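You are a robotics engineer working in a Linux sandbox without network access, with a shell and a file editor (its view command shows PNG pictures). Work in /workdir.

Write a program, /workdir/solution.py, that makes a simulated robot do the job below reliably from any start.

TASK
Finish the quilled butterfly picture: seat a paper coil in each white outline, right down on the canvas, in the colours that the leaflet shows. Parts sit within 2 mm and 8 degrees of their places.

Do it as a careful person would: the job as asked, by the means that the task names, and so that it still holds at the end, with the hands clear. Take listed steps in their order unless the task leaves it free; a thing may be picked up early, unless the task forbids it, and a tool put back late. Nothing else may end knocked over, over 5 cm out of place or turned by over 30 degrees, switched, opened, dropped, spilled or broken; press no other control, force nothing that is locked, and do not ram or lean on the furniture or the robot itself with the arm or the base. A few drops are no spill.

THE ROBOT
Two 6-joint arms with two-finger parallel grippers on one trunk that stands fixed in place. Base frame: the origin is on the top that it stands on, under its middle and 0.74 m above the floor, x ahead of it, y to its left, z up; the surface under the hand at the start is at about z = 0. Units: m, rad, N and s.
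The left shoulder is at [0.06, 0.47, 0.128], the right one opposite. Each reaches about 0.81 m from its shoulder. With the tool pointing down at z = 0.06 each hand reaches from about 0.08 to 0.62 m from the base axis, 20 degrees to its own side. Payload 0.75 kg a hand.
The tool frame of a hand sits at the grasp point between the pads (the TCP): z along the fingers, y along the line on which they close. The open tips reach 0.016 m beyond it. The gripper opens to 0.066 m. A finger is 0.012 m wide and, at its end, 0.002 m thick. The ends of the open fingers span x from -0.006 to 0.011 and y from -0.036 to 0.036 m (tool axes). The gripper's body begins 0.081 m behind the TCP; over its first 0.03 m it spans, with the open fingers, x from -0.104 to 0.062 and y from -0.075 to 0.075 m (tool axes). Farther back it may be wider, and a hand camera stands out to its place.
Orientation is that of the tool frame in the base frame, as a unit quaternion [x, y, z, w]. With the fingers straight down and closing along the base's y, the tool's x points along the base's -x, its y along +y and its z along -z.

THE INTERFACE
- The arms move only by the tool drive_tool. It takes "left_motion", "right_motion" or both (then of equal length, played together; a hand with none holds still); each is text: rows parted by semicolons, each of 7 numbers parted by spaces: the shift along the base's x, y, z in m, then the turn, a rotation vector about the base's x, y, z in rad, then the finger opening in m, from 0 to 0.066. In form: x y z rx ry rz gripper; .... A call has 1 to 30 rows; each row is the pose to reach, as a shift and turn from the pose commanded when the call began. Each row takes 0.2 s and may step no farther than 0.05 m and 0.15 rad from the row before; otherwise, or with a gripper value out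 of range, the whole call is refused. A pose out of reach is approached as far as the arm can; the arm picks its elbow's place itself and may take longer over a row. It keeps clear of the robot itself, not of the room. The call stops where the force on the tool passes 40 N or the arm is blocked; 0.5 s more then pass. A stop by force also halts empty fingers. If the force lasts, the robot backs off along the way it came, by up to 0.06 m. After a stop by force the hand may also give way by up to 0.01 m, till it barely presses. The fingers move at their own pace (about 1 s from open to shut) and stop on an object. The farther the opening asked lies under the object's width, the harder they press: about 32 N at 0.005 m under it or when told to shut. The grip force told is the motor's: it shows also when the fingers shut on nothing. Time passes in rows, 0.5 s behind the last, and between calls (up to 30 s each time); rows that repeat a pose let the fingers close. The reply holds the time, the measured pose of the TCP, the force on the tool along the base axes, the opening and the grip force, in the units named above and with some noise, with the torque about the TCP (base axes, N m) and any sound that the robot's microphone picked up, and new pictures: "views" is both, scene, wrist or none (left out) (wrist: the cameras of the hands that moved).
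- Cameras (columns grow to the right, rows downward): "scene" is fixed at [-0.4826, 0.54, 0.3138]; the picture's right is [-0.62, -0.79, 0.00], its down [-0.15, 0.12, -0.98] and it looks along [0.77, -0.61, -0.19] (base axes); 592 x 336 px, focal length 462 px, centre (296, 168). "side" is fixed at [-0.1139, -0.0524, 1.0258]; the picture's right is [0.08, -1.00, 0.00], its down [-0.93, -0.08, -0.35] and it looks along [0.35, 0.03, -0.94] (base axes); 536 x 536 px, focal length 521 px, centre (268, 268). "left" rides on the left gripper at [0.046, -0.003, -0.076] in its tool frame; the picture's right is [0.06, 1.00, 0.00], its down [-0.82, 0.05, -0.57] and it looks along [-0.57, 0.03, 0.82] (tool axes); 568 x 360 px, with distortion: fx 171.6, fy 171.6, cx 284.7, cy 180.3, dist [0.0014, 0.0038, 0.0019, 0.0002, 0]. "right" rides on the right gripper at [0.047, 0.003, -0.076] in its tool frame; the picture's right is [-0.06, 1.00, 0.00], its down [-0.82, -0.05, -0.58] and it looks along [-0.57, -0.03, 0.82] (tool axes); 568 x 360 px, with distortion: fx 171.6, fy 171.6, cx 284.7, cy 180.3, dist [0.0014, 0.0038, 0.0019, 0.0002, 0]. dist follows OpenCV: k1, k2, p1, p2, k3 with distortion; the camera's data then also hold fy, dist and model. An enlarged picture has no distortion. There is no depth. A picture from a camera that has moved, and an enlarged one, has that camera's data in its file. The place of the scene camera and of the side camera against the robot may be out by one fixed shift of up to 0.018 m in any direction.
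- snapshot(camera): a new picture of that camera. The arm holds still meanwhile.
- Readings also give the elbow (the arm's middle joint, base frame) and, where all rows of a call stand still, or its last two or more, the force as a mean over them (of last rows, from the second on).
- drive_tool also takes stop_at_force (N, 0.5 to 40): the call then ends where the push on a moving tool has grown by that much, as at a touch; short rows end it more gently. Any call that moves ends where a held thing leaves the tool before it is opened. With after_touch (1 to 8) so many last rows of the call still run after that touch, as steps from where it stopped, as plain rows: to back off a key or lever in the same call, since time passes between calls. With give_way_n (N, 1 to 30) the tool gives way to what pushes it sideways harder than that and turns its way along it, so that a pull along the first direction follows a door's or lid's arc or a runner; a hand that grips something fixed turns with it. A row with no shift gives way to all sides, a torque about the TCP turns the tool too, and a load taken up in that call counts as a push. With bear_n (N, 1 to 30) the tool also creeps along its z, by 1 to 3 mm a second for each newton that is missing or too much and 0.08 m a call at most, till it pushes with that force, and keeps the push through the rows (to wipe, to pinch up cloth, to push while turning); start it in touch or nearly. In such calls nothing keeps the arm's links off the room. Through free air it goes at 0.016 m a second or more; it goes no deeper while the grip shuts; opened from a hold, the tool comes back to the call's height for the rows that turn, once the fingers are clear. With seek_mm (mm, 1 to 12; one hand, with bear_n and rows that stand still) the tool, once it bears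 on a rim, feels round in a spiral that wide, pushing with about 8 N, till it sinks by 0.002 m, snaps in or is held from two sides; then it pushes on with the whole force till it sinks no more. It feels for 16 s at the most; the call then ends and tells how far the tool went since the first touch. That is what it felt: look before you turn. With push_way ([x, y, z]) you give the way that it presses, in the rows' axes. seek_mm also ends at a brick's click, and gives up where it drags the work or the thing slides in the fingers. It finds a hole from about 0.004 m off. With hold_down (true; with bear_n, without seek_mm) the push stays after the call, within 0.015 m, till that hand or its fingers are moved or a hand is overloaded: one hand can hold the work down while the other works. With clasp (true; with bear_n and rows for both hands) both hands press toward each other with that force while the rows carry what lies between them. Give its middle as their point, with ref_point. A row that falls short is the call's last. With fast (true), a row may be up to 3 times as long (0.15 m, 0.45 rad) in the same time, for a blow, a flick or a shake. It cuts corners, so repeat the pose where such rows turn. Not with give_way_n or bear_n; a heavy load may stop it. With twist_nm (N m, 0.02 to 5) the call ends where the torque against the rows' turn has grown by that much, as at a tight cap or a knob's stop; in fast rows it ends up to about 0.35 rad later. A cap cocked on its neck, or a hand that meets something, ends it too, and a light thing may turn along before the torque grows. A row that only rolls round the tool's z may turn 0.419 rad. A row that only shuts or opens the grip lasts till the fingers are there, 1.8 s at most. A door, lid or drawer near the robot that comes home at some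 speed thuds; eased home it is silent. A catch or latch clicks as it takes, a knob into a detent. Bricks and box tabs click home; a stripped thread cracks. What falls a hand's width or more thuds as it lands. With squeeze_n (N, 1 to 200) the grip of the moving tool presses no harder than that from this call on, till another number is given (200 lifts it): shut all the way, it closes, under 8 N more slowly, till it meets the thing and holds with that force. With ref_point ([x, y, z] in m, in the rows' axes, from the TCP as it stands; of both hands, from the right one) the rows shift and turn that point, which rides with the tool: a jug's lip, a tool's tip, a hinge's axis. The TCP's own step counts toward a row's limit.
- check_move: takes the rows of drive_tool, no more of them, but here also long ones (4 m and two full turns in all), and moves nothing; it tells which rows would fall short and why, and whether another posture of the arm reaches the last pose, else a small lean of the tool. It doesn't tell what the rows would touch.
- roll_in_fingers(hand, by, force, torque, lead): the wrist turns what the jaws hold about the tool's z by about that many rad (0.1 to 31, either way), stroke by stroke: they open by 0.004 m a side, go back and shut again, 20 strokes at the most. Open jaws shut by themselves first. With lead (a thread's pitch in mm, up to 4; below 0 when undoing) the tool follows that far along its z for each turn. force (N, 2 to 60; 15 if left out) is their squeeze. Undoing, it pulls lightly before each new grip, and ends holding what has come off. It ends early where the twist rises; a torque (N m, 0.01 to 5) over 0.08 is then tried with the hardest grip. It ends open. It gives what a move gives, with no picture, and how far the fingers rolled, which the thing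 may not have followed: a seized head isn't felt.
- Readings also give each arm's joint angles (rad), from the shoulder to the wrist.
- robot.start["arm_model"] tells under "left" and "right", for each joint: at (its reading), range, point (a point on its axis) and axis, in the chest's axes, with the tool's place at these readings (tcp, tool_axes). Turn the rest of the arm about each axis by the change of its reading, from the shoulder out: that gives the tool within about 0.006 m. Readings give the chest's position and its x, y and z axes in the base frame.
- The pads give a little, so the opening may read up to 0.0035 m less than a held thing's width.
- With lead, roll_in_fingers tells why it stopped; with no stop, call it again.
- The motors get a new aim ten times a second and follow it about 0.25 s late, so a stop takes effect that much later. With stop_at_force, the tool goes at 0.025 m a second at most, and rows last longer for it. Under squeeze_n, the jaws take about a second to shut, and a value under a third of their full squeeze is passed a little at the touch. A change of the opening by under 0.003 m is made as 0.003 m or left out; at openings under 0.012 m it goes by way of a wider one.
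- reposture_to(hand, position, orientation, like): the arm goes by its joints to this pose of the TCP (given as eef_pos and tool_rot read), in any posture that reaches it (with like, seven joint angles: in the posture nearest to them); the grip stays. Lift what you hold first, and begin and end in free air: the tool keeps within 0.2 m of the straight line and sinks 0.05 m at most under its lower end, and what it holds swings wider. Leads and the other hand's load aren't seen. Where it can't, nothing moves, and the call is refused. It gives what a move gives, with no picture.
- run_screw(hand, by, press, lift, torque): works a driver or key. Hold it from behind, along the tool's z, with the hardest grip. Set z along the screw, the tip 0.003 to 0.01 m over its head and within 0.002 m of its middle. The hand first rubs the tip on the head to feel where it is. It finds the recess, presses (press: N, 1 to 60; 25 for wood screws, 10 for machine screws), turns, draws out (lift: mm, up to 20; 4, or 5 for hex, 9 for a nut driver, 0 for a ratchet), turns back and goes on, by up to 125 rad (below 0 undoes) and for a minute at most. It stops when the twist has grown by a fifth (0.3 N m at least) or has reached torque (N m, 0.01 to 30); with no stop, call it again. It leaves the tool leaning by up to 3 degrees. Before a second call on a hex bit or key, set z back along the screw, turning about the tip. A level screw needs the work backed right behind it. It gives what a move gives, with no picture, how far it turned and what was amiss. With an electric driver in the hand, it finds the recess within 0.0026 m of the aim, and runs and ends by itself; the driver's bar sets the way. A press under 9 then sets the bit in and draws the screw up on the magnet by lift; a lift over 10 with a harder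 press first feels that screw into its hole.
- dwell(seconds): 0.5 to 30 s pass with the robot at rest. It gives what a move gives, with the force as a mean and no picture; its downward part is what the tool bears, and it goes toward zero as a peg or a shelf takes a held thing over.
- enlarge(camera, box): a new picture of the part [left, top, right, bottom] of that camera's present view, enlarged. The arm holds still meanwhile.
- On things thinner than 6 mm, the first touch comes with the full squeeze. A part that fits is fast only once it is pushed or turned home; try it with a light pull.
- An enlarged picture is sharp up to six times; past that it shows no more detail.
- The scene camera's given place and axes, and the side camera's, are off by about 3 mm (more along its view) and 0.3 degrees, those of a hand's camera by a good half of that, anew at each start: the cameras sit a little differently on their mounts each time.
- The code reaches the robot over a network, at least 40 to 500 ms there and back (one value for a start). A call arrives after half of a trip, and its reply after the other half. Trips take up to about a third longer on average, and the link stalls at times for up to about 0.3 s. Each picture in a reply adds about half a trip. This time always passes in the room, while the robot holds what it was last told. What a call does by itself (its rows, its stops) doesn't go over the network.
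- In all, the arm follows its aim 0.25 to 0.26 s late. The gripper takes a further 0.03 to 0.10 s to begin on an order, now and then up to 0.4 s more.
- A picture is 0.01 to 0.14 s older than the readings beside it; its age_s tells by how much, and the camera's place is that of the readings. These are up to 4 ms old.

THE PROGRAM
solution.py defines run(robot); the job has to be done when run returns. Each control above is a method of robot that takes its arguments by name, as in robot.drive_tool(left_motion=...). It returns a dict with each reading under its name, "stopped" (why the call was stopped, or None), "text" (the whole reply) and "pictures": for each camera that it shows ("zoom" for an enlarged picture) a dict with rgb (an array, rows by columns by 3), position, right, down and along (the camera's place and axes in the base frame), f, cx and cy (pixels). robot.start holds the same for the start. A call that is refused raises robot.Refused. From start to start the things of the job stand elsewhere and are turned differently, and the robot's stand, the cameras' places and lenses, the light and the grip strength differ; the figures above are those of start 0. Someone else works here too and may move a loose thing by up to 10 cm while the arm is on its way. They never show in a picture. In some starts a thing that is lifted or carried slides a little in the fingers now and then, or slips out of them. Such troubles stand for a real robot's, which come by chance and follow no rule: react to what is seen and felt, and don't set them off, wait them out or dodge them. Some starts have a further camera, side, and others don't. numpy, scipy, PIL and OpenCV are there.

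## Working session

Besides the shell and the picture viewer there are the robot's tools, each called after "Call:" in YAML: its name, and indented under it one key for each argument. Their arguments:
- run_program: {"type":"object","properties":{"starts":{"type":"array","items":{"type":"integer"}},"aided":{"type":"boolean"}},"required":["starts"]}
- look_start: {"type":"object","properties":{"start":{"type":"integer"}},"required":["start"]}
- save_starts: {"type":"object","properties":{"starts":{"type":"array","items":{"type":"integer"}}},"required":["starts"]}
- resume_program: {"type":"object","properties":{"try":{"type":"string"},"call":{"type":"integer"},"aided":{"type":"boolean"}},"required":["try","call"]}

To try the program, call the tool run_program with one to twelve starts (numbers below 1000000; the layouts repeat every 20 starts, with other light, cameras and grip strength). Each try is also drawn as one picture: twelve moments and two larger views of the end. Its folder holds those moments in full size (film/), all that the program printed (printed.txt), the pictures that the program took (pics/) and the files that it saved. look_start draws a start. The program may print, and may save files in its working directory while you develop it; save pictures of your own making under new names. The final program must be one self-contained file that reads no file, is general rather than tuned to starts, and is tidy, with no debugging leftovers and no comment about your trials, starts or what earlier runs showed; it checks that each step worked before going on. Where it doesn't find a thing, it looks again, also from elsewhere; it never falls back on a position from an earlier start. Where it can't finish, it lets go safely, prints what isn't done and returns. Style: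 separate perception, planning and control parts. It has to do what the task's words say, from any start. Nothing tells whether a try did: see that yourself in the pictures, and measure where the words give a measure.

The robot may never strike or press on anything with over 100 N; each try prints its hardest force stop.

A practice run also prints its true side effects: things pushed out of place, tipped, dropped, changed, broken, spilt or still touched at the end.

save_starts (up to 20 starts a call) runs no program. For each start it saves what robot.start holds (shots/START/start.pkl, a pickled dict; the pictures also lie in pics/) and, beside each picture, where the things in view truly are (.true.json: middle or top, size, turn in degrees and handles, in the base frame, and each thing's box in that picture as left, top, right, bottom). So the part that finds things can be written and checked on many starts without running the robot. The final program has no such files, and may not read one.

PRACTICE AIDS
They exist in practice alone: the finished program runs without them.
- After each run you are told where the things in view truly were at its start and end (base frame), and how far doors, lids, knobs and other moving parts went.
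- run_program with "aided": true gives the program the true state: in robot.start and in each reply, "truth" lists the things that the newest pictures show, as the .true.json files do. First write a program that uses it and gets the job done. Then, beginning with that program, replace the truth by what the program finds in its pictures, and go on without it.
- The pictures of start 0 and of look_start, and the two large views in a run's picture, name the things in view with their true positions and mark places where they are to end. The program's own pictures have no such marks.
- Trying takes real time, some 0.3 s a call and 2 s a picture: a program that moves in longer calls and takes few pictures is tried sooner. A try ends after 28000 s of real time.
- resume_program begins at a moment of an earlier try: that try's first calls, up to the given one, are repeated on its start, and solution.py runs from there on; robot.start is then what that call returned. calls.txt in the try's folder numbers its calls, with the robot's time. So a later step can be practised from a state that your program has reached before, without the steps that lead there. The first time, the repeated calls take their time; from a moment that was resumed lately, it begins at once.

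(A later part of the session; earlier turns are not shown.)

```bash
cd /workdir && ls -la . src && cat build.sh && wc -l src/*.py && cat src/a_base.py src/b_see.py
```

```text
.:
total 94068
drwxr-xr-x 10 agent agent     4096 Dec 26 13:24 .
drwxr-xr-x 22 root  root      4096 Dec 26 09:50 ..
-rw-r--r--  1 agent agent 96018885 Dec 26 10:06 V.pkl
drwxr-xr-x  2 agent agent     4096 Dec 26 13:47 __pycache__
-rw-r--r--  1 agent agent      675 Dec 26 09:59 an1.py
-rw-r--r--  1 agent agent     1400 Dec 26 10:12 an2.py
-rw-r--r--  1 agent agent      302 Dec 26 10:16 an3.py
-rw-r--r--  1 agent agent      938 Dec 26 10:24 an4.py
-rw-r--r--  1 agent agent      768 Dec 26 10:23 an5.py
-rw-r--r--  1 agent agent      773 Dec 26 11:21 an7.py
-rw-r--r--  1 agent agent     3849 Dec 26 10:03 ba.py
-rw-r--r--  1 agent agent     7585 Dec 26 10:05 ba.txt
-rw-r--r--  1 agent agent     1472 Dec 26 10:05 ba2.py
-rwxr-xr-x  1 agent agent      382 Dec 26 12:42 build.sh
-rw-r--r--  1 agent agent     2377 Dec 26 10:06 cal1.py
-rw-r--r--  1 agent agent     1938 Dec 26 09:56 exp_head.py
-rw-r--r--  1 agent agent      496 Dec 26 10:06 g.npy
-rw-r--r--  1 agent agent     2090 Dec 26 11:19 hy.py
-rw-r--r--  1 agent agent     1175 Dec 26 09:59 kin.py
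-rw-r--r--  1 agent agent      799 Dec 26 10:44 lg.py
-rw-r--r--  1 agent agent     1074 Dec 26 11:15 lj.py
-rw-r--r--  1 agent agent      683 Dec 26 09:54 mont.py
-rw-r--r--  1 agent agent      929 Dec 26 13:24 mv.py
-rw-r--r--  1 agent agent     3763 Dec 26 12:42 off.py
drwxr-xr-x  3 agent agent     4096 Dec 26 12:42 old
drwxr-xr-x  2 agent agent     4096 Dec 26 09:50 pics
-rw-r--r--  1 agent agent     1239 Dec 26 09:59 plot.py
-rw-r--r--  1 agent agent      755 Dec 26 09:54 ranges.py
-rw-r--r--  1 agent agent     1384 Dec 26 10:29 reach.py
-rw-r--r--  1 agent agent     1232 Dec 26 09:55 rect.py
drwxr-xr-x 58 agent agent     4096 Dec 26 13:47 runs
-rw-r--r--  1 agent agent      815 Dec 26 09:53 sheet.py
drwxr-xr-x 42 agent agent     4096 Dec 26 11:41 shots
-rw-r--r--  1 agent agent      600 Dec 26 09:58 showlog.py
-rw-r--r--  1 agent agent    87441 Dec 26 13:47 solution.py
drwxr-xr-x  2 agent agent     4096 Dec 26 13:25 src
drwxr-xr-x  3 agent agent     4096 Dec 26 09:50 start0
-rw-r--r--  1 agent agent     1288 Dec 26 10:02 t1.py
-rw-r--r--  1 agent agent      370 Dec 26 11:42 t2.py
-rw-r--r--  1 agent agent      604 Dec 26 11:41 t3.py
-rw-r--r--  1 agent agent     1376 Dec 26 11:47 t4.py
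-rw-r--r--  1 agent agent     1399 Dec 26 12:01 t5.py
-rw-r--r--  1 agent agent     2930 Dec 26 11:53 t6.py
-rw-r--r--  1 agent agent      934 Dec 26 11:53 t7.py
-rw-r--r--  1 agent agent     1519 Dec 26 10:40 t_cal.py
-rw-r--r--  1 agent agent      859 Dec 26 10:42 t_coil.py
-rw-r--r--  1 agent agent      908 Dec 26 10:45 t_col.py
-rw-r--r--  1 agent agent     3019 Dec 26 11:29 t_plan.py
-rw-r--r--  1 agent agent     1090 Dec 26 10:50 t_reach.py
-rw-r--r--  1 agent agent      289 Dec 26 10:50 truth.py
drwxr-xr-x  2 agent agent     4096 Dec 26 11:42 v
-rw-r--r--  1 agent agent     2263 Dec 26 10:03 vis0.py

src:
total 120
drwxr-xr-x  2 agent agent  4096 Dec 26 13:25 .
drwxr-xr-x 10 agent agent  4096 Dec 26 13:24 ..
-rw-r--r--  1 agent agent 12796 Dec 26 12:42 a_base.py
-rw-r--r--  1 agent agent 13175 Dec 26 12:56 b_see.py
-rw-r--r--  1 agent agent  3105 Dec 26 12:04 c1_leaflet.py
-rw-r--r--  1 agent agent  5197 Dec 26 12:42 c2_scene.py
-rw-r--r--  1 agent agent  9468 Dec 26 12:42 c_coil.py
-rw-r--r--  1 agent agent 15169 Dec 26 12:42 d_plan.py
-rw-r--r--  1 agent agent  1493 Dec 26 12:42 dev.py
-rw-r--r--  1 agent agent  5800 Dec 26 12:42 e_arm.py
-rw-r--r--  1 agent agent  6923 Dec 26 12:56 f_job.py
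-rw-r--r--  1 agent agent 13397 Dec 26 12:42 g_work.py
-rw-r--r--  1 agent agent   918 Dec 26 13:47 x13.py
#!/bin/sh
# ./build.sh [extra files]  -> development build;  ./build.sh final -> clean build
cd /workdir
P="src/a_base.py src/b_see.py src/c_coil.py src/c1_leaflet.py src/c2_scene.py src/d_plan.py src/e_arm.py src/f_job.py src/g_work.py"
if [ "$1" = final ]; then cat $P | grep -v '#D$' > solution.py; else cat $P "$@" src/dev.py > solution.py; fi
python3 -m py_compile solution.py
  320 src/a_base.py
  263 src/b_see.py
   56 src/c1_leaflet.py
  107 src/c2_scene.py
  177 src/c_coil.py
  286 src/d_plan.py
   35 src/dev.py
  117 src/e_arm.py
  150 src/f_job.py
  295 src/g_work.py
   17 src/x13.py
 1823 total
"""Seats the paper coils of a quilled butterfly picture in their outlines.

The hand cameras find the canvas, whose raised outlines also serve as the target on which both arms are
calibrated. The leaflet gives the colours. Each coil is taken by its upper half, measured in the fingers,
lined up over its outline and lowered into it; a last look at every outline checks the work.

Lengths are in metres and angles in radians. A pose is a 4 x 4 matrix.
"""
from dataclasses import dataclass, field

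import cv2
import numpy as np
from scipy.ndimage import map_coordinates
from scipy.optimize import least_squares, linear_sum_assignment
from scipy.spatial import ConvexHull
from scipy.spatial.transform import Rotation

MM = 0.001
HANDS = ('left', 'right')


# ======================================================================================================
# Geometry
# ======================================================================================================

def rigid(shift=(0.0, 0.0, 0.0), turn=(0.0, 0.0, 0.0)):
    pose = np.eye(4)
    pose[:3, :3] = cv2.Rodrigues(np.array(turn, float))[0]
    pose[:3, 3] = shift
    return pose


def planar(x, y, yaw, z=0.0):
    return rigid((x, y, z), (0.0, 0.0, yaw))


def raised(pose, height):
    return rigid((0.0, 0.0, height)) @ pose


def nudged(pose, step, pivot):
    """The pose turned by step[3:] about the pivot and shifted by step[:3]."""
    return rigid(pivot + step[:3], step[3:]) @ rigid(-pivot) @ pose


def inverse(pose):
    return np.linalg.inv(pose)


def carry(pose, points):
    return np.asarray(points) @ np.swapaxes(pose[..., :3, :3], -1, -2) + (
        pose[..., None, :3, 3] if pose.ndim > 2 else pose[:3, 3])


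def turn_of(pose):
    turns = pose[..., :3, :3]
    return Rotation.from_matrix(turns.reshape(-1, 3, 3)).as_rotvec().reshape(turns.shape[:-1])


def offset(pose, goal):
    """The shift and the turn, in the base axes, that lead from pose to goal."""
    turn = goal[..., :3, :3] @ np.swapaxes(pose[..., :3, :3], -1, -2)
    return np.concatenate([goal[..., :3, 3] - pose[..., :3, 3], turn_of(turn)], -1)


def yaw_of(pose):
    return np.arctan2(pose[1, 0], pose[0, 0])


def levelled(pose, z):
    return planar(*pose[:2, 3], yaw_of(pose), z)


def tilt_of(pose):
    return np.arccos(np.clip(pose[2, 2], -1.0, 1.0))


def wrap(angle):
    return (angle + np.pi) % (2 * np.pi) - np.pi


def norm(vectors):
    return np.linalg.norm(vectors, axis=-1)


def unit(vectors):
    return vectors / np.maximum(norm(vectors), 1e-12)[..., None]


def heading(angle):
    return np.stack([np.cos(angle), np.sin(angle)], -1)


def at_height(points, z):
    return np.concatenate([points, np.broadcast_to(z, points.shape[:-1])[..., None]], -1)


def box_corners(xs, ys, zs):
    return np.array([(x, y, z) for x in xs for y in ys for z in zs], float)


@dataclass
class Prism:
    """An upright body: points of its contour, their outward normals, and the heights of foot and top."""
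    points: np.ndarray
    normals: np.ndarray
    foot: float
    top: float

    def corners(self):
        return np.vstack([at_height(self.points, self.foot), at_height(self.points, self.top)])

    def facing(self, eye):
        return ((eye[:2] - self.points) * self.normals).sum(1) > 0

    def silhouette(self, eye):
        """The edge that bounds the body as seen from above, its foot in front and its top behind, with normals."""
        return at_height(self.points, np.where(self.facing(eye), self.foot, self.top)), at_height(self.normals, 0.0)


class Wall(Prism):
    """A thin wall. Its sides may be as dark as the ground, so only the far edge of its top is trusted."""

    def silhouette(self, eye):
        behind = ~self.facing(eye)
        return at_height(self.points[behind], self.top), at_height(self.normals[behind], 0.0)


def round_contour(radius):
    normals = heading(np.linspace(0, 2 * np.pi, 48, endpoint=False))
    return radius * normals, normals


def drop_contour(radius, length, tip):
    """A teardrop whose round end lies about the origin and whose tip points along x."""
    flank = np.arccos((radius - tip) / length)
    back = heading(np.linspace(flank, 2 * np.pi - flank, 24))
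    front = heading(np.linspace(-flank, flank, 5))
    arc, point = radius * back, tip * front + (length, 0.0)
    points = [arc, np.linspace(arc[-1], point[0], 14)[1:-1], point, np.linspace(point[-1], arc[0], 14)[1:-1]]
    return np.vstack(points), np.vstack([back, np.tile(back[-1], (12, 1)), front, np.tile(back[0], (12, 1))])


def lens_contour(half_width, half_length, tip):
    """A leaf shape about the origin with its tips along x."""
    bulge = half_width - tip
    radius = (half_length ** 2 + bulge ** 2) / (2 * bulge)
    span = np.arcsin(half_length / radius)
    side = heading(np.pi / 2 + np.linspace(-span, span, 26)[1:-1])
    end = heading(np.linspace(np.pi / 2 + span, 3 * np.pi / 2 - span, 5))
    points = np.vstack([(radius + tip) * side - (0.0, radius - bulge), tip * end - (half_length, 0.0)])
    normals = np.vstack([side, end])
    return np.vstack([points, -points]), np.vstack([normals, -normals])


# ======================================================================================================
# The kit: shapes of the coils and the pattern of the outlines
# ======================================================================================================

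COIL_HEIGHT = 15 * MM
CANVAS_SIZE = np.array([0.24, 0.20])
CANVAS_CORNERS = CANVAS_SIZE / 2 * [(-1, -1), (1, -1), (1, 1), (-1, 1)]
CANVAS_TOP = 16.8 * MM
WALL_TOP = 22 * MM
WALL_HEIGHT = WALL_TOP - CANVAS_TOP
WALL_THICKNESS = 1.06 * MM
FRAME_WIDTH = 17 * MM
FRAME_TOP = 12 * MM


@dataclass(eq=False)
class Kind:
    """A shape of coil. Its origin is the middle of its foot where it is widest."""
    name: str
    contour: object
    coil_sizes: tuple
    wall_sizes: tuple
    symmetry: int

    def __post_init__(self):
        self.body = Prism(*self.contour(*np.multiply(self.coil_sizes, MM)), 0.0, COIL_HEIGHT)
        self.wall = self.contour(*np.multiply(self.wall_sizes, MM))
        self.width = 2 * self.coil_sizes[0] * MM
        self.centre = (self.body.points[:, 0].min() + self.body.points[:, 0].max()) / 2


ROUND = Kind('round', round_contour, (10.92,), (12.21,), 0)
PETAL = Kind('petal', drop_contour, (12.95, 31.05, 1.6), (14.31, 31.24, 2.93), 1)
WING = Kind('wing', drop_contour, (10.42, 19.75, 1.65), (11.77, 19.98, 2.94), 1)
LEAF = Kind('leaf', lens_contour, (10.31, 24.6, 1.25), (11.69, 24.78, 2.52), 2)
KINDS = (ROUND, PETAL, WING, LEAF)

# Kind, place (mm to the right of and above the middle of the canvas) and direction (degrees) of each outline.
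FLOWER = np.array([-42.4, 22.4])
PATTERN = [(kind, planar(*np.multiply(place, MM), np.radians(angle), CANVAS_TOP)) for kind, place, angle in (
    [(ROUND, FLOWER, 0)]
    + [(PETAL, FLOWER + 52.2 * heading(np.radians(a)), a + 180) for a in range(30, 360, 60)]
    + [(WING, (53.67, 57.63), -50), (WING, (99.12, 36.43), 180)]
    + [(LEAF, (47.2, -52.23), 34.8), (LEAF, (-25.33, -75.28), -10.2)])]


def wall_faces():
    """Both faces of all outline walls, in the frame of the canvas."""
    points = np.vstack([carry(pose, at_height(kind.wall[0], 0.0))[:, :2] for kind, pose in PATTERN])
    normals = np.vstack([kind.wall[1] @ pose[:2, :2].T for kind, pose in PATTERN])
    normals = np.vstack([normals, -normals])
    return Wall(np.vstack([points, points]) + normals * WALL_THICKNESS / 2, normals, CANVAS_TOP, WALL_TOP)


WALLS = wall_faces()
# The stem and the butterfly's body: raised lines that hold no coil.
TRIMMINGS = MM * np.vstack([np.linspace((-8, -30), (12, -90), 12), np.linspace((66, 20), (86, 72), 10)])

# The leaflet leans on its stand. Its origin is the middle of its foot, with x to its right and y away.
LEAFLET_CORNERS = np.array([(x, y, z) for x in (-0.21, 0.21) for y, z in ((0, 0), (0.193, 0), (0.135, 0.265), (0.193, 0.265))])
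PRINT_POSE = rigid((-0.064, 0.075, 0.12), (1.058, 0.0, 0.0))
PRINT_SCALE = 1.09


# ======================================================================================================
# The robot's build
# ======================================================================================================

FULL_OPENING = 0.066
TIP_LENGTH = 0.016


def finger_corners(side, opening):
    """Corners of the hull of one finger, in the tool frame."""
    tip = box_corners((-0.005, 0.008), (0.0005, 0.003), (TIP_LENGTH,))
    root = box_corners((-0.024, 0.029), (0.0005, 0.036), (-0.058,))
    return (np.vstack([tip, root]) + (0.0, opening / 2, 0.0)) * (1, side, 1)


class Chain:
    """Kinematics of one arm. Joint angles and poses may come in batches."""

    def __init__(self, start, hand):
        model = start['arm_model'][hand]
        chest = np.array(start['chest position'])
        self.used = np.flatnonzero(norm(np.array(model['axis'])) > 0.5)
        self.count = len(model['axis'])
        self.zero = np.array(model['at'])[self.used]
        self.limits = np.array(model['range'])[self.used]
        self.axes = unit(np.array(model['axis'])[self.used])
        self.points = np.array(model['point'])[self.used] + chest
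        self.shoulder = self.points[1]
        self.home = rigid(model['tcp'] + chest, turn_of(np.array(model['tool_axes']).T))
        self.screws = np.zeros((len(self.used), 4, 4))
        for screw, axis, point in zip(self.screws, self.axes, self.points):
            screw[:3, :3] = np.cross(np.eye(3), axis)
            screw[:3, 3] = np.cross(point, axis)

    def frames(self, q):
        """The tool's pose, a point on each joint's axis and the directions of those axes."""
        angles = (np.asarray(q) - self.zero)[..., None, None]
        moves = np.eye(4) + np.sin(angles) * self.screws + (1 - np.cos(angles)) * (self.screws @ self.screws)
        link, points, axes = np.eye(4), [], []
        for j in range(len(self.zero)):
            link = link @ moves[..., j, :, :]
            points.append(link[..., :3, :3] @ self.points[j] + link[..., :3, 3])
            axes.append(link[..., :3, :3] @ self.axes[j])
        return link @ self.home, np.stack(points, -2), np.stack(axes, -2)

    def tool(self, q):
        return self.frames(q)[0]

    def jacobian(self, q):
        tool, points, axes = self.frames(q)
        columns = np.concatenate([np.cross(axes, tool[..., None, :3, 3] - points), axes], -1)
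        return np.swapaxes(columns, -1, -2)

    def guess(self, pose):
        """A posture with the elbow up and the hand turned about as in the pose."""
        def bearing(tool):
            wrist = tool[..., :3, 3] - 0.2 * tool[..., :3, 2] - self.shoulder
            return np.arctan2(wrist[..., 1], wrist[..., 0])
< truncated lines 368-375 >
......, 5] += (yaw(pose) - yaw(self.home) - swing) * np.sign(self.axes[5, 2])
        return q

    def solve(self, pose, near=None):
        """Joint angles for the pose, and whether they reach it."""
        q = self.guess(pose) if near is None else np.array(np.broadcast_to(near, pose.shape[:-2] + (6,)))
        for _ in range(25):
            error = offset(self.tool(q), pose)
            if np.abs(error).max() < 1e-6:
                break
            jacobian = self.jacobian(q)
            transposed = np.swapaxes(jacobian, -1, -2)
            step = np.linalg.solve(transposed @ jacobian + 1e-5 * np.eye(6), transposed @ error[..., None])[..., 0]
            q = q + step / np.maximum(1.0, 2.5 * np.abs(step).max(-1, keepdims=True))
        if near is None:
            q = wrap(q)
        return q, np.abs(error).max(-1) < 1e-4

    def gravity(self, q):
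        """The torque with which the arm's weight turns each joint, roughly."""
        tool, points, axes = self.frames(q)
        shoulder, elbow, wrist = points[..., 1, :], points[..., 2, :], points[..., 4, :]
        masses = ((1, 0.8, (shoulder + elbow) / 2), (1, 0.3, elbow), (2, 0.6, (elbow + wrist) / 2),
                  (5, 0.9, 0.55 * wrist + 0.45 * tool[..., :3, 3]))
        torque = 0.0
        for last, mass, centre in masses:
            moment = np.cross(centre[..., None, :] - points, (0.0, 0.0, -9.8 * mass))
            torque = torque + (moment * axes).sum(-1) * (np.arange(6) <= last)
        return torque


def hand_pose(point, yaw, lean=0.0):
    """The tool at a point, fingers down and then leant about the line on which they close.

    The hand camera looks toward the yaw, and a positive lean swings the fingertips that way too."""
    return planar(*point[:2], yaw, point[2]) @ rigid(turn=(0.0, np.pi - lean, 0.0))


# ======================================================================================================
# Perception: pictures and the fit of known shapes to their edges
# ======================================================================================================

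def camera_pose(picture):
    axes = np.array([picture['right'], picture['down'], picture['along']]).T
    return rigid(picture['position'], turn_of(axes))


class View:
    """An enlarged picture of a hand camera, with the calibrated poses of that camera and of its tool."""

    def __init__(self, picture, gains, hand, q, camera, tool, opening):
        self.rgb = (picture['rgb'] * gains).astype(np.float32)
        self.focal = float(picture['f'])
        self.centre = np.array([picture['cx'], picture['cy']], float) - 0.5
        self.picture, self.hand, self.q, self.camera, self.tool, self.opening = picture, hand, q, camera, tool, opening
        self.eye = camera[:3, 3]
        self.fingers = self.shadow([carry(tool, finger_corners(side, opening)) for side in (-1, 1)], 1.5 * MM)

    def project(self, points):
        local = (points - self.eye) @ self.camera[:3, :3]
        return self.centre + self.focal * local[..., :2] / np.maximum(local[..., 2:], 1e-3)

    def cast(self, pixels, z):
        """Where the rays through the pixels meet the level plane at that height."""
        rays = at_height((pixels - self.centre) / self.focal, 1.0) @ self.camera[:3, :3].T
        return self.eye + rays * (z - self.eye[2]) / np.minimum(rays[..., 2:], -1e-3)

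    def pixel_size(self, point):
        """The length that one pixel covers at that point."""
        return max((point - self.eye) @ self.camera[:3, 2], 0.01) / self.focal

    def shadow(self, bodies, margin=0.0):
        """Mask of what the convex bodies, given by their corners, cover of the picture."""
        mask = np.zeros(self.rgb.shape[:2], np.uint8)
        for corners in bodies:
            if ((corners - self.eye) @ self.camera[:3, 2]).max() > 0:
                hull = cv2.convexHull(np.round(np.clip(self.project(corners), -2e4, 2e4)).astype(np.int32))
                cv2.fillConvexPoly(mask, hull, 1)
                if margin:
                    width = int(2 * margin / self.pixel_size(corners[0])) + 1
                    cv2.polylines(mask, [hull], True, 1, min(width, 60))
        return mask > 0

    def sample(self, image, points, outside=0):
        """Values of an image of this view at a grid of points."""
        pixels = np.clip(self.project(points), -1e4, 1e4).astype(np.float32)
        return cv2.remap(image, pixels[..., 0], pixels[..., 1], cv2.INTER_LINEAR, borderValue=outside)

    def shows(self, points):
        """Which of the points lie in the picture and not behind a finger."""
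        return self.sample((~self.fingers).astype(np.float32), np.reshape(points, (1, -1, 3)))[0] > 0.99


@dataclass
class Fit:
    pose: np.ndarray
    pivot: np.ndarray
    information: np.ndarray
    visible: int
    matched: int

    @property
    def share(self):
        return self.matched / max(self.visible, 1)


def trace_edges(view, channel, points, normals, up, reach):
    """The sharpest nearby fall of the channel across the contour: its pixel, its direction and its strength."""
    pixels = view.project(points)
    along = view.project(points + 1e-4 * np.cross(normals, up)) - pixels
    across = unit(along[:, ::-1] * (1, -1))
    across *= np.sign(((view.project(points + 1e-4 * normals) - pixels) * across).sum(1))[:, None]
    steps = np.arange(-reach - 1.0, reach + 1.01, 0.5)
    probes = pixels[:, None] + across[:, None] * steps[:, None]
    profile = map_coordinates(channel, [probes[..., 1], probes[..., 0]], order=1, cval=np.nan)
    fall = np.nan_to_num(profile[:, :-2] - profile[:, 2:])
    steps = steps[1:-1]
    best = (fall * np.exp(-0.5 * (steps / reach) ** 2))[:, 1:-1].argmax(1) + 1
    before, peak, after = (fall[np.arange(len(best)), best + k] for k in (-1, 0, 1))
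    between = np.clip(0.5 * (before - after) / np.minimum(before - 2 * peak + after, -1e-6), -1, 1)
    visible = np.isfinite(profile[:, np.abs(np.arange(profile.shape[1]) - 2 * reach - 2) <= 4]).all(1)
    return pixels + across * (steps[best] + 0.5 * between)[:, None], across, np.where(visible, peak, np.nan)


def fit_edges(view, channel, prism, pose, pivot, spread, search, strength, tolerance):
    """Moves a prism from its expected pose onto the falling edges of the channel (NaN where hidden).

    spread says how far it may be shifted and turned about the pivot, search how far off its edges may be
    at first, strength what counts as an edge and tolerance how near an edge has to end up to match."""
    prior = np.diag(np.asarray(spread, float) ** -2)
    pixel = view.pixel_size(pivot)
    last = max(3, int(round(2 * tolerance / pixel)))
    reaches = np.round(np.geomspace(np.clip(search / pixel, last, 40), last, 6)).astype(int)
    step, fitted = np.zeros(6), pose
    for reach in reaches:
        edge, normals = prism.silhouette(carry(inverse(fitted), view.eye))
        normals = normals @ fitted[:3, :3].T
        pixels, across, fall = trace_edges(view, channel, carry(fitted, edge), normals, fitted[:3, 2], reach)
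        visible = np.isfinite(fall)
        found = np.nan_to_num(fall) > strength
        edge, pixels, across = edge[found], pixels[found], across[found]
        for _ in range(4):
            points = carry(fitted, edge)
            local = (points - view.eye) @ view.camera[:3, :3]
            error = ((view.project(points) - pixels) * across).sum(1)
            slope = np.c_[across, -(across * local[:, :2]).sum(1) / local[:, 2]] * view.focal / local[:, 2:]
            slope = slope @ view.camera[:3, :3].T
            jacobian = np.c_[slope, np.cross(points - pivot - step[:3], slope)]
            weight = 1 / (1 + (error / (0.25 * reach)) ** 2) / (reach / 3) ** 2
            information = jacobian.T @ (weight[:, None] * jacobian)
            step = step - np.linalg.solve(information + prior, jacobian.T @ (weight * error) + prior @ step)
            fitted = nudged(pose, step, pivot)
    matched = np.abs(error) < max(1.0, tolerance / pixel)
    return Fit(fitted, pivot, information, int(visible.sum()), int(matched.sum()))


def masked(channel, hidden, blur=0.6):
    return np.where(hidden, np.nan, cv2.GaussianBlur(channel, (0, 0), blur))


def table_grid(low, high, cell, z):
    """Points of a level map whose rows run along y and whose columns run along x."""
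    xs, ys = np.meshgrid(np.arange(low[0], high[0], cell), np.arange(low[1], high[1], cell))
    return at_height(np.stack([xs, ys], -1), z)


# ======================================================================================================
# Perception: the canvas, and the calibration of the arms on it
# ======================================================================================================

CANVAS_BLUE = np.array([0.293, 0.318, 0.389])


def wall_ridges(view):
    """Thin pale lines on a blue or grey ground."""
    smooth = cv2.GaussianBlur(view.rgb, (0, 0), 0.6)
    size = int(np.clip(8 * MM * view.focal / max(view.eye[2], 0.05), 2, 20)) | 1
    ground = cv2.morphologyEx(smooth, cv2.MORPH_OPEN, np.ones((size + 2, size + 2), np.uint8))
    ridges = smooth.min(2) - ground.min(2)
    return np.clip(ridges - 10, 0, 50) * ((ground[..., 2] > 0.9 * ground[..., 0]) & ~view.fingers)


def match_canvas(view, centre, radius, yaws, heights, cell):
    """The level pose near the centre at which the pattern covers most of the pale lines."""
    ridges, half = wall_ridges(view), int(0.135 / cell)
    size = radius + half * cell
    templates = []
    for yaw in yaws:
        template = np.zeros((2 * half + 1,) * 2, np.float32)
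        cells = np.round(WALLS.points @ planar(0, 0, yaw)[:2, :2].T / cell).astype(int) + half
        template[cells[:, 1], cells[:, 0]] = 1
        templates.append(cv2.GaussianBlur(template, (0, 0), 1.0))
    best = (-1.0, None)
    for z in heights:
        grid = table_grid(centre - size, centre + size, cell, WALL_TOP - 2 * MM + z)
        lines = cv2.GaussianBlur(view.sample(ridges, grid), (0, 0), 1.0)
        for yaw, template in zip(yaws, templates):
            scores = cv2.matchTemplate(lines, template, cv2.TM_CCORR) / np.sqrt((lines ** 2).sum() + 1)
            _, score, _, (column, row) = cv2.minMaxLoc(scores)
            if score > best[0]:
                best = (score, planar(*grid[row + half, column + half, :2], yaw, z))
    return best[1]


def fit_canvas(view, pose, spread, search, bodies=(), least=40):
    """The pose of the canvas from at least so many edge points of its walls, or None. The bodies hide some."""
    channel = masked(view.rgb.min(2), view.fingers | view.shadow(bodies, 0.8 * MM))
    walls = carry(pose, at_height(WALLS.points, WALL_TOP))
    shown = view.shows(walls)
    if shown.sum() < least:
        return None
    pivot = walls[shown].mean(0)
    fit = fit_edges(view, channel, WALLS, pose, pivot, spread, search, 10.0, 0.3 * MM)
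    return fit if fit.matched >= least and fit.share > 0.55 else None


def white_balance(view, canvas):
    """Gains for red, green and blue that give the canvas its known colour."""
    points = carry(canvas, table_grid(-0.45 * CANVAS_SIZE, 0.45 * CANVAS_SIZE, 5 * MM, CANVAS_TOP))
    gains = CANVAS_BLUE / np.median(view.sample(view.rgb, points).reshape(-1, 3)[view.shows(points)], 0)
    return gains / gains.mean()


def spreads(shift, height, tilt, yaw):
    return np.array([shift, shift, height, tilt, tilt, yaw])


class Calibration:
    """Offsets of the joints and of the hand cameras, and the canvas pose, fitted to sightings of the canvas."""
    ARM_SPREAD = np.r_[0.02, 0.02, 0.02, 0.05, 0.04, 0.05, [2.5 * MM] * 3, [0.003] * 3]
    CANVAS_SPREAD = np.array([0.2, 0.2, 0.5, 1.5 * MM])
    MODEL_ERROR = spreads(0.7 * MM, 0.4 * MM, 0.003, 0.003)

    def __init__(self, chains, mounts):
        self.chains, self.mounts = chains, mounts
        self.spread = np.r_[self.ARM_SPREAD, self.ARM_SPREAD, self.CANVAS_SPREAD]
        self.expected = np.zeros(len(self.spread))
        self.values = self.expected.copy()
        self.sightings = {hand: [] for hand in HANDS}
        self.gains = {hand: np.ones(3) for hand in HANDS}

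    def arm_values(self, hand, values=None):
        return (self.values if values is None else values)[12 * HANDS.index(hand):][:12]

    def offsets(self, hand):
        return self.arm_values(hand)[:6]

    def mount(self, hand, values=None):
        mine = self.arm_values(hand, values)
        return rigid(mine[6:9], mine[9:]) @ self.mounts[hand]

    @property
    def canvas(self):
        return planar(*self.values[24:])

    def view(self, hand, picture, q, opening):
        tool = self.chains[hand].tool(q + self.offsets(hand))
        return View(picture, self.gains[hand], hand, q, tool @ self.mount(hand), tool, opening)

    def renew(self, view):
        """An earlier view under the present calibration."""
        return self.view(view.hand, view.picture, view.q, view.opening)

    def add(self, view, fit):
        if not any(self.sightings.values()):
            self.expected[24:27] = self.values[24:27] = *fit.pose[:2, 3], yaw_of(fit.pose)
        if not self.sightings[view.hand]:
            self.gains[view.hand] = white_balance(view, fit.pose)
        covariance = np.linalg.inv(fit.information + 1e-3 * np.eye(6)) + np.diag(self.MODEL_ERROR ** 2)
        whitening = np.linalg.inv(np.linalg.cholesky(covariance))
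        seen = rigid(fit.pivot)
        self.sightings[view.hand].append((view.q, inverse(view.camera) @ seen, inverse(fit.pose) @ seen, whitening))
        self.values = least_squares(self._residuals, self.values, x_scale=self.spread, loss='soft_l1',
                                    f_scale=2.0, max_nfev=12, ftol=1e-4).x

    def _residuals(self, values):
        parts = [(values - self.expected) / self.spread]
        for hand, sightings in self.sightings.items():
            if sightings:
                q, in_camera, on_canvas, whitening = map(np.array, zip(*sightings))
                cameras = self.chains[hand].tool(q + self.arm_values(hand, values)[:6]) @ self.mount(hand, values)
                errors = offset(cameras @ in_camera, planar(*values[24:]) @ on_canvas)
                parts.append((whitening @ errors[..., None]).ravel())
        return np.concatenate(parts)


def sight_canvas(view, expected, bodies=()):
    """Fits the canvas near its expected pose, or anywhere in front of the robot if there is none."""
    loose = spreads(0.02, 0.02, 0.06, 0.06)
    if expected is None:
        expected = match_canvas(view, np.array([0.28, 0.0]), 0.22, np.radians(np.arange(0, 360, 4)),
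                                (-0.015, 0.0, 0.015), 2.5 * MM)
    else:
        fit = fit_canvas(view, expected, loose, 2.5 * MM, bodies)
        if fit and fit.share > 0.7:
            return fit
    pose = match_canvas(view, expected[:2, 3], 0.045, yaw_of(expected) + np.radians(np.arange(-6, 7, 2)),
                        np.arange(-0.024, 0.025, 0.006), 1.5 * MM)
    return fit_canvas(view, pose, loose, 5 * MM, bodies)
```

```bash
cd /workdir && cat src/c_coil.py src/c1_leaflet.py
```

```text
# ======================================================================================================
# Perception: coils
# ======================================================================================================

# Shares of red, green and blue in each colour of paper, plain, in glare and in shade, and in what lies round it.
PAPERS = {'yellow': ((0.495, 0.386, 0.119), (0.42, 0.42, 0.16), (0.53, 0.39, 0.08)),
          'orange': ((0.56, 0.30, 0.14), (0.53, 0.32, 0.15), (0.65, 0.25, 0.10)),
          'pink': ((0.465, 0.225, 0.31), (0.42, 0.25, 0.33), (0.52, 0.19, 0.29)),
          'purple': ((0.33, 0.205, 0.465), (0.345, 0.22, 0.435), (0.32, 0.17, 0.51)),
          'green': ((0.30, 0.49, 0.21), (0.32, 0.47, 0.21), (0.27, 0.56, 0.17))}
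GROUNDS = {'canvas': (CANVAS_BLUE,), 'wood': ((0.43, 0.342, 0.228),), 'grey': ((0.335, 0.335, 0.33),),
           'red': ((0.62, 0.17, 0.21),)}


@dataclass(eq=False)
class Coil:
    kind: Kind
    colour: str
    pose: np.ndarray
    doubt: float = 0.0
    failures: int = 0

    @property
    def middle(self):
        return carry(self.pose, (self.kind.centre, 0.0, COIL_HEIGHT / 2))

    def corners(self):
        return carry(self.pose, self.kind.body.corners())

    def distance(self, points):
        local, body = carry(inverse(self.pose), points), self.kind.body
        beside = (local[..., :2] @ body.normals.T - (body.points * body.normals).sum(1)).max(-1)
        return np.maximum(beside, local[..., 2] - COIL_HEIGHT)


def chroma(rgb):
    smooth = cv2.GaussianBlur(rgb, (0, 0), 0.8) + 3
    return smooth / smooth.sum(-1, keepdims=True)


def colour_distance(shares, shades):
    return np.min([norm(shares - np.float32(shade)) for shade in shades], 0)


def filled(image, pixel):
    """The image with the dark gaps between the turns of a coil closed. pixel is the length that a pixel covers."""
    size = int(np.clip(2.2 * MM / pixel, 2, 24)) | 1
    return cv2.morphologyEx(image, cv2.MORPH_CLOSE, cv2.getStructuringElement(cv2.MORPH_ELLIPSE, (size, size)))


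def likenesses(view, pixel):
    """For each colour of paper or ground, a map from 1 where a pixel clearly has it to -1 where it clearly hasn't."""
    shares = chroma(view.rgb)
    distances = {name: colour_distance(shares, shades) for name, shades in {**PAPERS, **GROUNDS}.items()}
    nearest, second = np.sort(list(distances.values()), 0)[:2]
    maps = {name: np.clip((np.where(distance > nearest, nearest, second) - distance) / 0.06, -1, 1)
            for name, distance in distances.items()}
    # Knots in the wood have the hue of orange paper, but they are much darker than their surroundings.
    red = filled(np.clip(view.rgb[..., 0], 1, 255).astype(np.uint8), pixel)
    around = cv2.medianBlur(red, int(np.clip(0.04 / pixel, 9, 201)) | 1)
    maps['orange'] = np.minimum(maps['orange'], np.maximum(6 * (red / around - 0.62), -1).astype(np.float32))
    return maps


def paper_contrast(view, colour):
    """A channel that is linear in the picture's values, so that blur does not shift its edges, and in which only
    this colour of paper stands out from white and from the canvas."""
    white = np.full(3, 1 / 3)
    clutter = 10 * np.outer(white, white) + np.outer(CANVAS_BLUE, CANVAS_BLUE) + 3e-4 * np.eye(3)
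    weights = unit(np.linalg.solve(clutter, PAPERS[colour][0] - white))
    return cv2.GaussianBlur(view.rgb @ weights.astype(np.float32), (0, 0), 0.8)


def fit_coil(view, coil, spread, search, bodies=(), exact=False):
    """The pose of a coil from the border of its colour, starting from its expected pose; None if it isn't there.

    An exact fit needs the canvas behind the coil."""
    shares = chroma(view.rgb)
    hidden = view.fingers | view.shadow(bodies)
    inside = shares[view.shadow([coil.corners()]) & ~hidden]
    paper = inside[colour_distance(inside, PAPERS[coil.colour]) < 0.08]
    if len(paper) < 20 + 0.2 * len(inside):
        return None
    if exact:
        channel, strength = paper_contrast(view, coil.colour), 1.5
    else:
        channel, strength = -colour_distance(shares, [*PAPERS[coil.colour], np.median(paper, 0)]), 0.012
    channel = np.where(hidden, np.nan, filled(channel, view.pixel_size(coil.middle)))
    spread = spread if coil.kind.symmetry else np.r_[spread[:5], 0.001]
    fit = fit_edges(view, channel, coil.kind.body, coil.pose, coil.middle, spread, search, strength, 0.5 * MM)
    return fit if fit.matched > 12 and fit.share > 0.6 else None


def track_spiral(before, after, kind, held):
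    """Follows the spiral on top of a held coil from one view to the next: its new pose in the tool, or None."""
    body = kind.body
    grid = table_grid(body.points.min(0), body.points.max(0), 0.45 * MM, COIL_HEIGHT).reshape(-1, 3)
    face = grid[(grid[:, :2] @ body.normals.T - (body.points * body.normals).sum(1)).max(1) < -0.8 * MM]
    face = carry(held, face[before.shows(carry(before.tool @ held, face))])

    def lines(view):
        pixel, grey = view.pixel_size(carry(view.tool, face[0])), np.log(view.rgb.max(2) + 10)
        return cv2.GaussianBlur(grey, (0, 0), 0.3 * MM / pixel) - cv2.GaussianBlur(grey, (0, 0), 1.2 * MM / pixel)

    def pattern(view, image, step):
        pixels = view.project(carry(view.tool @ rigid(step[:3], step[3:]), face))
        values = map_coordinates(image, pixels.T[::-1], order=1)
        return unit(values - values.mean())

    wanted, image = pattern(before, lines(before), np.zeros(6)), lines(after)
    spread = np.array([2 * MM, 0.5 * MM, 2 * MM, 0.03, 0.15, 0.03])

    def misses(step):
        return np.r_[pattern(after, image, step * spread) - wanted, 0.04 * step]

    guesses = [np.array([x, 0, 0, 0, pitch, 0]) for x in np.arange(-4, 5) * 0.25 for pitch in np.arange(-6, 7) * 0.2]
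    best = least_squares(misses, min(guesses, key=lambda step: norm(misses(step))), max_nfev=20)
    step = best.x * spread
    track_spiral.info = (best.cost, step)  #D
    return rigid(step[:3], step[3:]) @ held if best.cost < 0.4 else None


def match_shape(view, likeness, hidden, kind, point):
    """The upright pose near the point at which a coil of this kind covers its colour best, and how well (up to 1)."""
    cell, half = 0.8 * MM, 52
    grid = table_grid(point[:2] - 70.5 * cell, point[:2] + 70 * cell, cell, point[2])
    seen = view.sample((~hidden).astype(np.float32), grid)
    paper = cv2.morphologyEx(view.sample(likeness, grid, -1), cv2.MORPH_CLOSE, np.ones((3, 3), np.uint8)) * seen
    blurred = cv2.GaussianBlur(paper, (0, 0), 1.5)
    best = (-np.inf,)
    for yaw in np.arange(0, 2 * np.pi / kind.symmetry, 0.08) if kind.symmetry else [0.0]:
        pose = planar(*point[:2], yaw, point[2] - COIL_HEIGHT / 2) @ rigid((-kind.centre, 0.0, 0.0))
        corners = (view.cast(view.project(carry(pose, kind.body.corners())), point[2]) - point)[:, :2] / cell + half
        shape = np.zeros((2 * half + 1,) * 2, np.uint8)
        cv2.fillConvexPoly(shape, cv2.convexHull(np.round(16 * corners).astype(np.int32)), 1, shift=4)
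        _, score, _, place = cv2.minMaxLoc(cv2.matchTemplate(blurred, shape.astype(np.float32), cv2.TM_CCORR))
        if score > best[0]:
            best = (score, pose, shape, place)
    _, pose, shape, (column, row) = best
    paper, seen = (image[row:row + len(shape), column:column + len(shape)] for image in (paper, seen))
    beside = cv2.distanceTransform(1 - shape, cv2.DIST_L2, 3) * cell
    quality = paper[shape > 0].mean() - paper[(beside > 2 * MM) & (beside < 6 * MM)].clip(0).mean()
    return rigid(grid[row + half, column + half] - point) @ pose, quality * (seen[beside < 2 * MM].mean() > 0.93)


def shows_paper(view, coil):
    """Whether there is paper of the coil's colour where the coil is thought to be."""
    inside = chroma(view.rgb)[view.shadow([coil.corners()])]
    return (colour_distance(inside, PAPERS[coil.colour]) < 0.06).mean() > 0.3


def find_coils(view, wanted, ground, bodies=()):
    """The coils of the wanted kinds and colours that the view shows whole.

    ground gives the height of what lies under a point, and the bodies hide what is behind them."""
    hidden = view.fingers | view.shadow(bodies, 3 * MM)
    typical = view.pixel_size(view.cast(np.flip(hidden.shape) * (0.5, 0.3), COIL_HEIGHT))
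    maps, found = likenesses(view, typical), []
    for colour in {colour for _, colour in wanted}:
        mask = filled(((maps[colour] > 0.3) & ~hidden).astype(np.uint8), typical)
        _, _, stats, centroids = cv2.connectedComponentsWithStats(mask)
        for area, centroid in zip(stats[1:, cv2.CC_STAT_AREA], centroids[1:]):
            point = view.cast(centroid, ground(view.cast(centroid, CANVAS_TOP + COIL_HEIGHT / 2)) + COIL_HEIGHT / 2)
            pixel = view.pixel_size(point)
            if area * pixel ** 2 < 120 * MM ** 2 or pixel > 1.8 * MM or view.eye[2] < 0.55 * norm(view.eye - point):
                continue
            matches = [(*match_shape(view, maps[colour], hidden, kind, point), kind)
                       for kind, its_colour in wanted if its_colour == colour]
            pose, quality, kind = max(matches, key=lambda match: match[1])
            if quality > 0.25:
                coil = Coil(kind, colour, pose)
                fit = fit_coil(view, coil, spreads(2 * MM, 0.5 * MM, 0.003, 0.1), 2.5 * MM, bodies)
                pose = levelled(fit.pose, pose[2, 3]) if fit else pose
                found.append(Coil(kind, colour, pose, pixel / quality ** 2))
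    return found


# ======================================================================================================
# Perception: the leaflet
# ======================================================================================================

def blue_print(view, canvas):
    """The border of the largest blue area other than the canvas, or None."""
    half = CANVAS_SIZE / 2
    slab = carry(canvas, box_corners((-half[0], half[0]), (-half[1], half[1]), (0.0, CANVAS_TOP)))
    shares = chroma(view.rgb)
    blue = (shares[..., 2] > shares[..., 0] + 0.06) & (shares[..., 1] > shares[..., 0]) & ~view.shadow([slab], 0.01)
    blue = cv2.morphologyEx((blue & ~view.fingers).astype(np.uint8), cv2.MORPH_OPEN, np.ones((3, 3), np.uint8))
    borders = cv2.findContours(blue, cv2.RETR_EXTERNAL, cv2.CHAIN_APPROX_NONE)[0]
    border = max(borders, key=cv2.contourArea, default=None)
    return cv2.convexHull(border)[:, 0] if border is not None and cv2.contourArea(border) > 600 else None


def print_corners(view, border):
    """The four corners of the print, from its lower left one on and counter-clockwise, or None."""
    corners = cv2.approxPolyDP(border, 0.025 * cv2.arcLength(border, True), True)[:, 0].astype(np.float32)
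    if len(corners) != 4 or cv2.contourArea(corners) < 0.94 * cv2.contourArea(border):
        return None
    if cv2.contourArea(corners, oriented=True) > 0:
        corners = corners[::-1]
    heights = unit(at_height((corners - view.centre) / view.focal, 1.0)) @ view.camera[2, :3]
    return np.roll(corners, -np.argmin(heights + np.roll(heights, -1)), 0)


def fit_leaflet(view, corners):
    """Where the leaflet stands on the table."""
    def misses(place):
        drawn = at_height(PRINT_SCALE * CANVAS_CORNERS, 0.0)
        return (view.project(carry(planar(*place) @ PRINT_POSE, drawn)) - corners).ravel()

    guess = view.cast(corners.mean(0), PRINT_POSE[2, 3])
    return planar(*least_squares(misses, (*guess[:2], -np.pi / 2), x_scale=(0.01, 0.01, 0.1)).x)


def read_leaflet(view, border):
    """The leaflet's pose and the colour that it shows for each outline, or None if the print is not seen whole."""
    corners = print_corners(view, border)
    cut = cv2.dilate(np.pad(view.fingers[1:-1, 1:-1], 1, constant_values=True).astype(np.uint8), None)
    if corners is None or cut[border[:, 1], border[:, 0]].any():
        return None
    homography = cv2.getPerspectiveTransform(np.float32(CANVAS_CORNERS), corners)
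    shares, colours = chroma(view.rgb), []
    for kind, pose in PATTERN:
        inside = carry(pose, at_height(0.3 * kind.body.points, 0.0))[None, :, :2]
        pixels = cv2.perspectiveTransform(inside, homography).astype(np.float32)
        shade = np.median(cv2.remap(shares, pixels[..., 0], pixels[..., 1], cv2.INTER_LINEAR)[0], 0)
        distances = {name: colour_distance(shade, shades) for name, shades in {**PAPERS, **GROUNDS}.items()}
        colours.append(min(distances, key=distances.get))
        if colours[-1] not in PAPERS or distances[colours[-1]] > 0.06:
            return None
    return fit_leaflet(view, corners), colours
```

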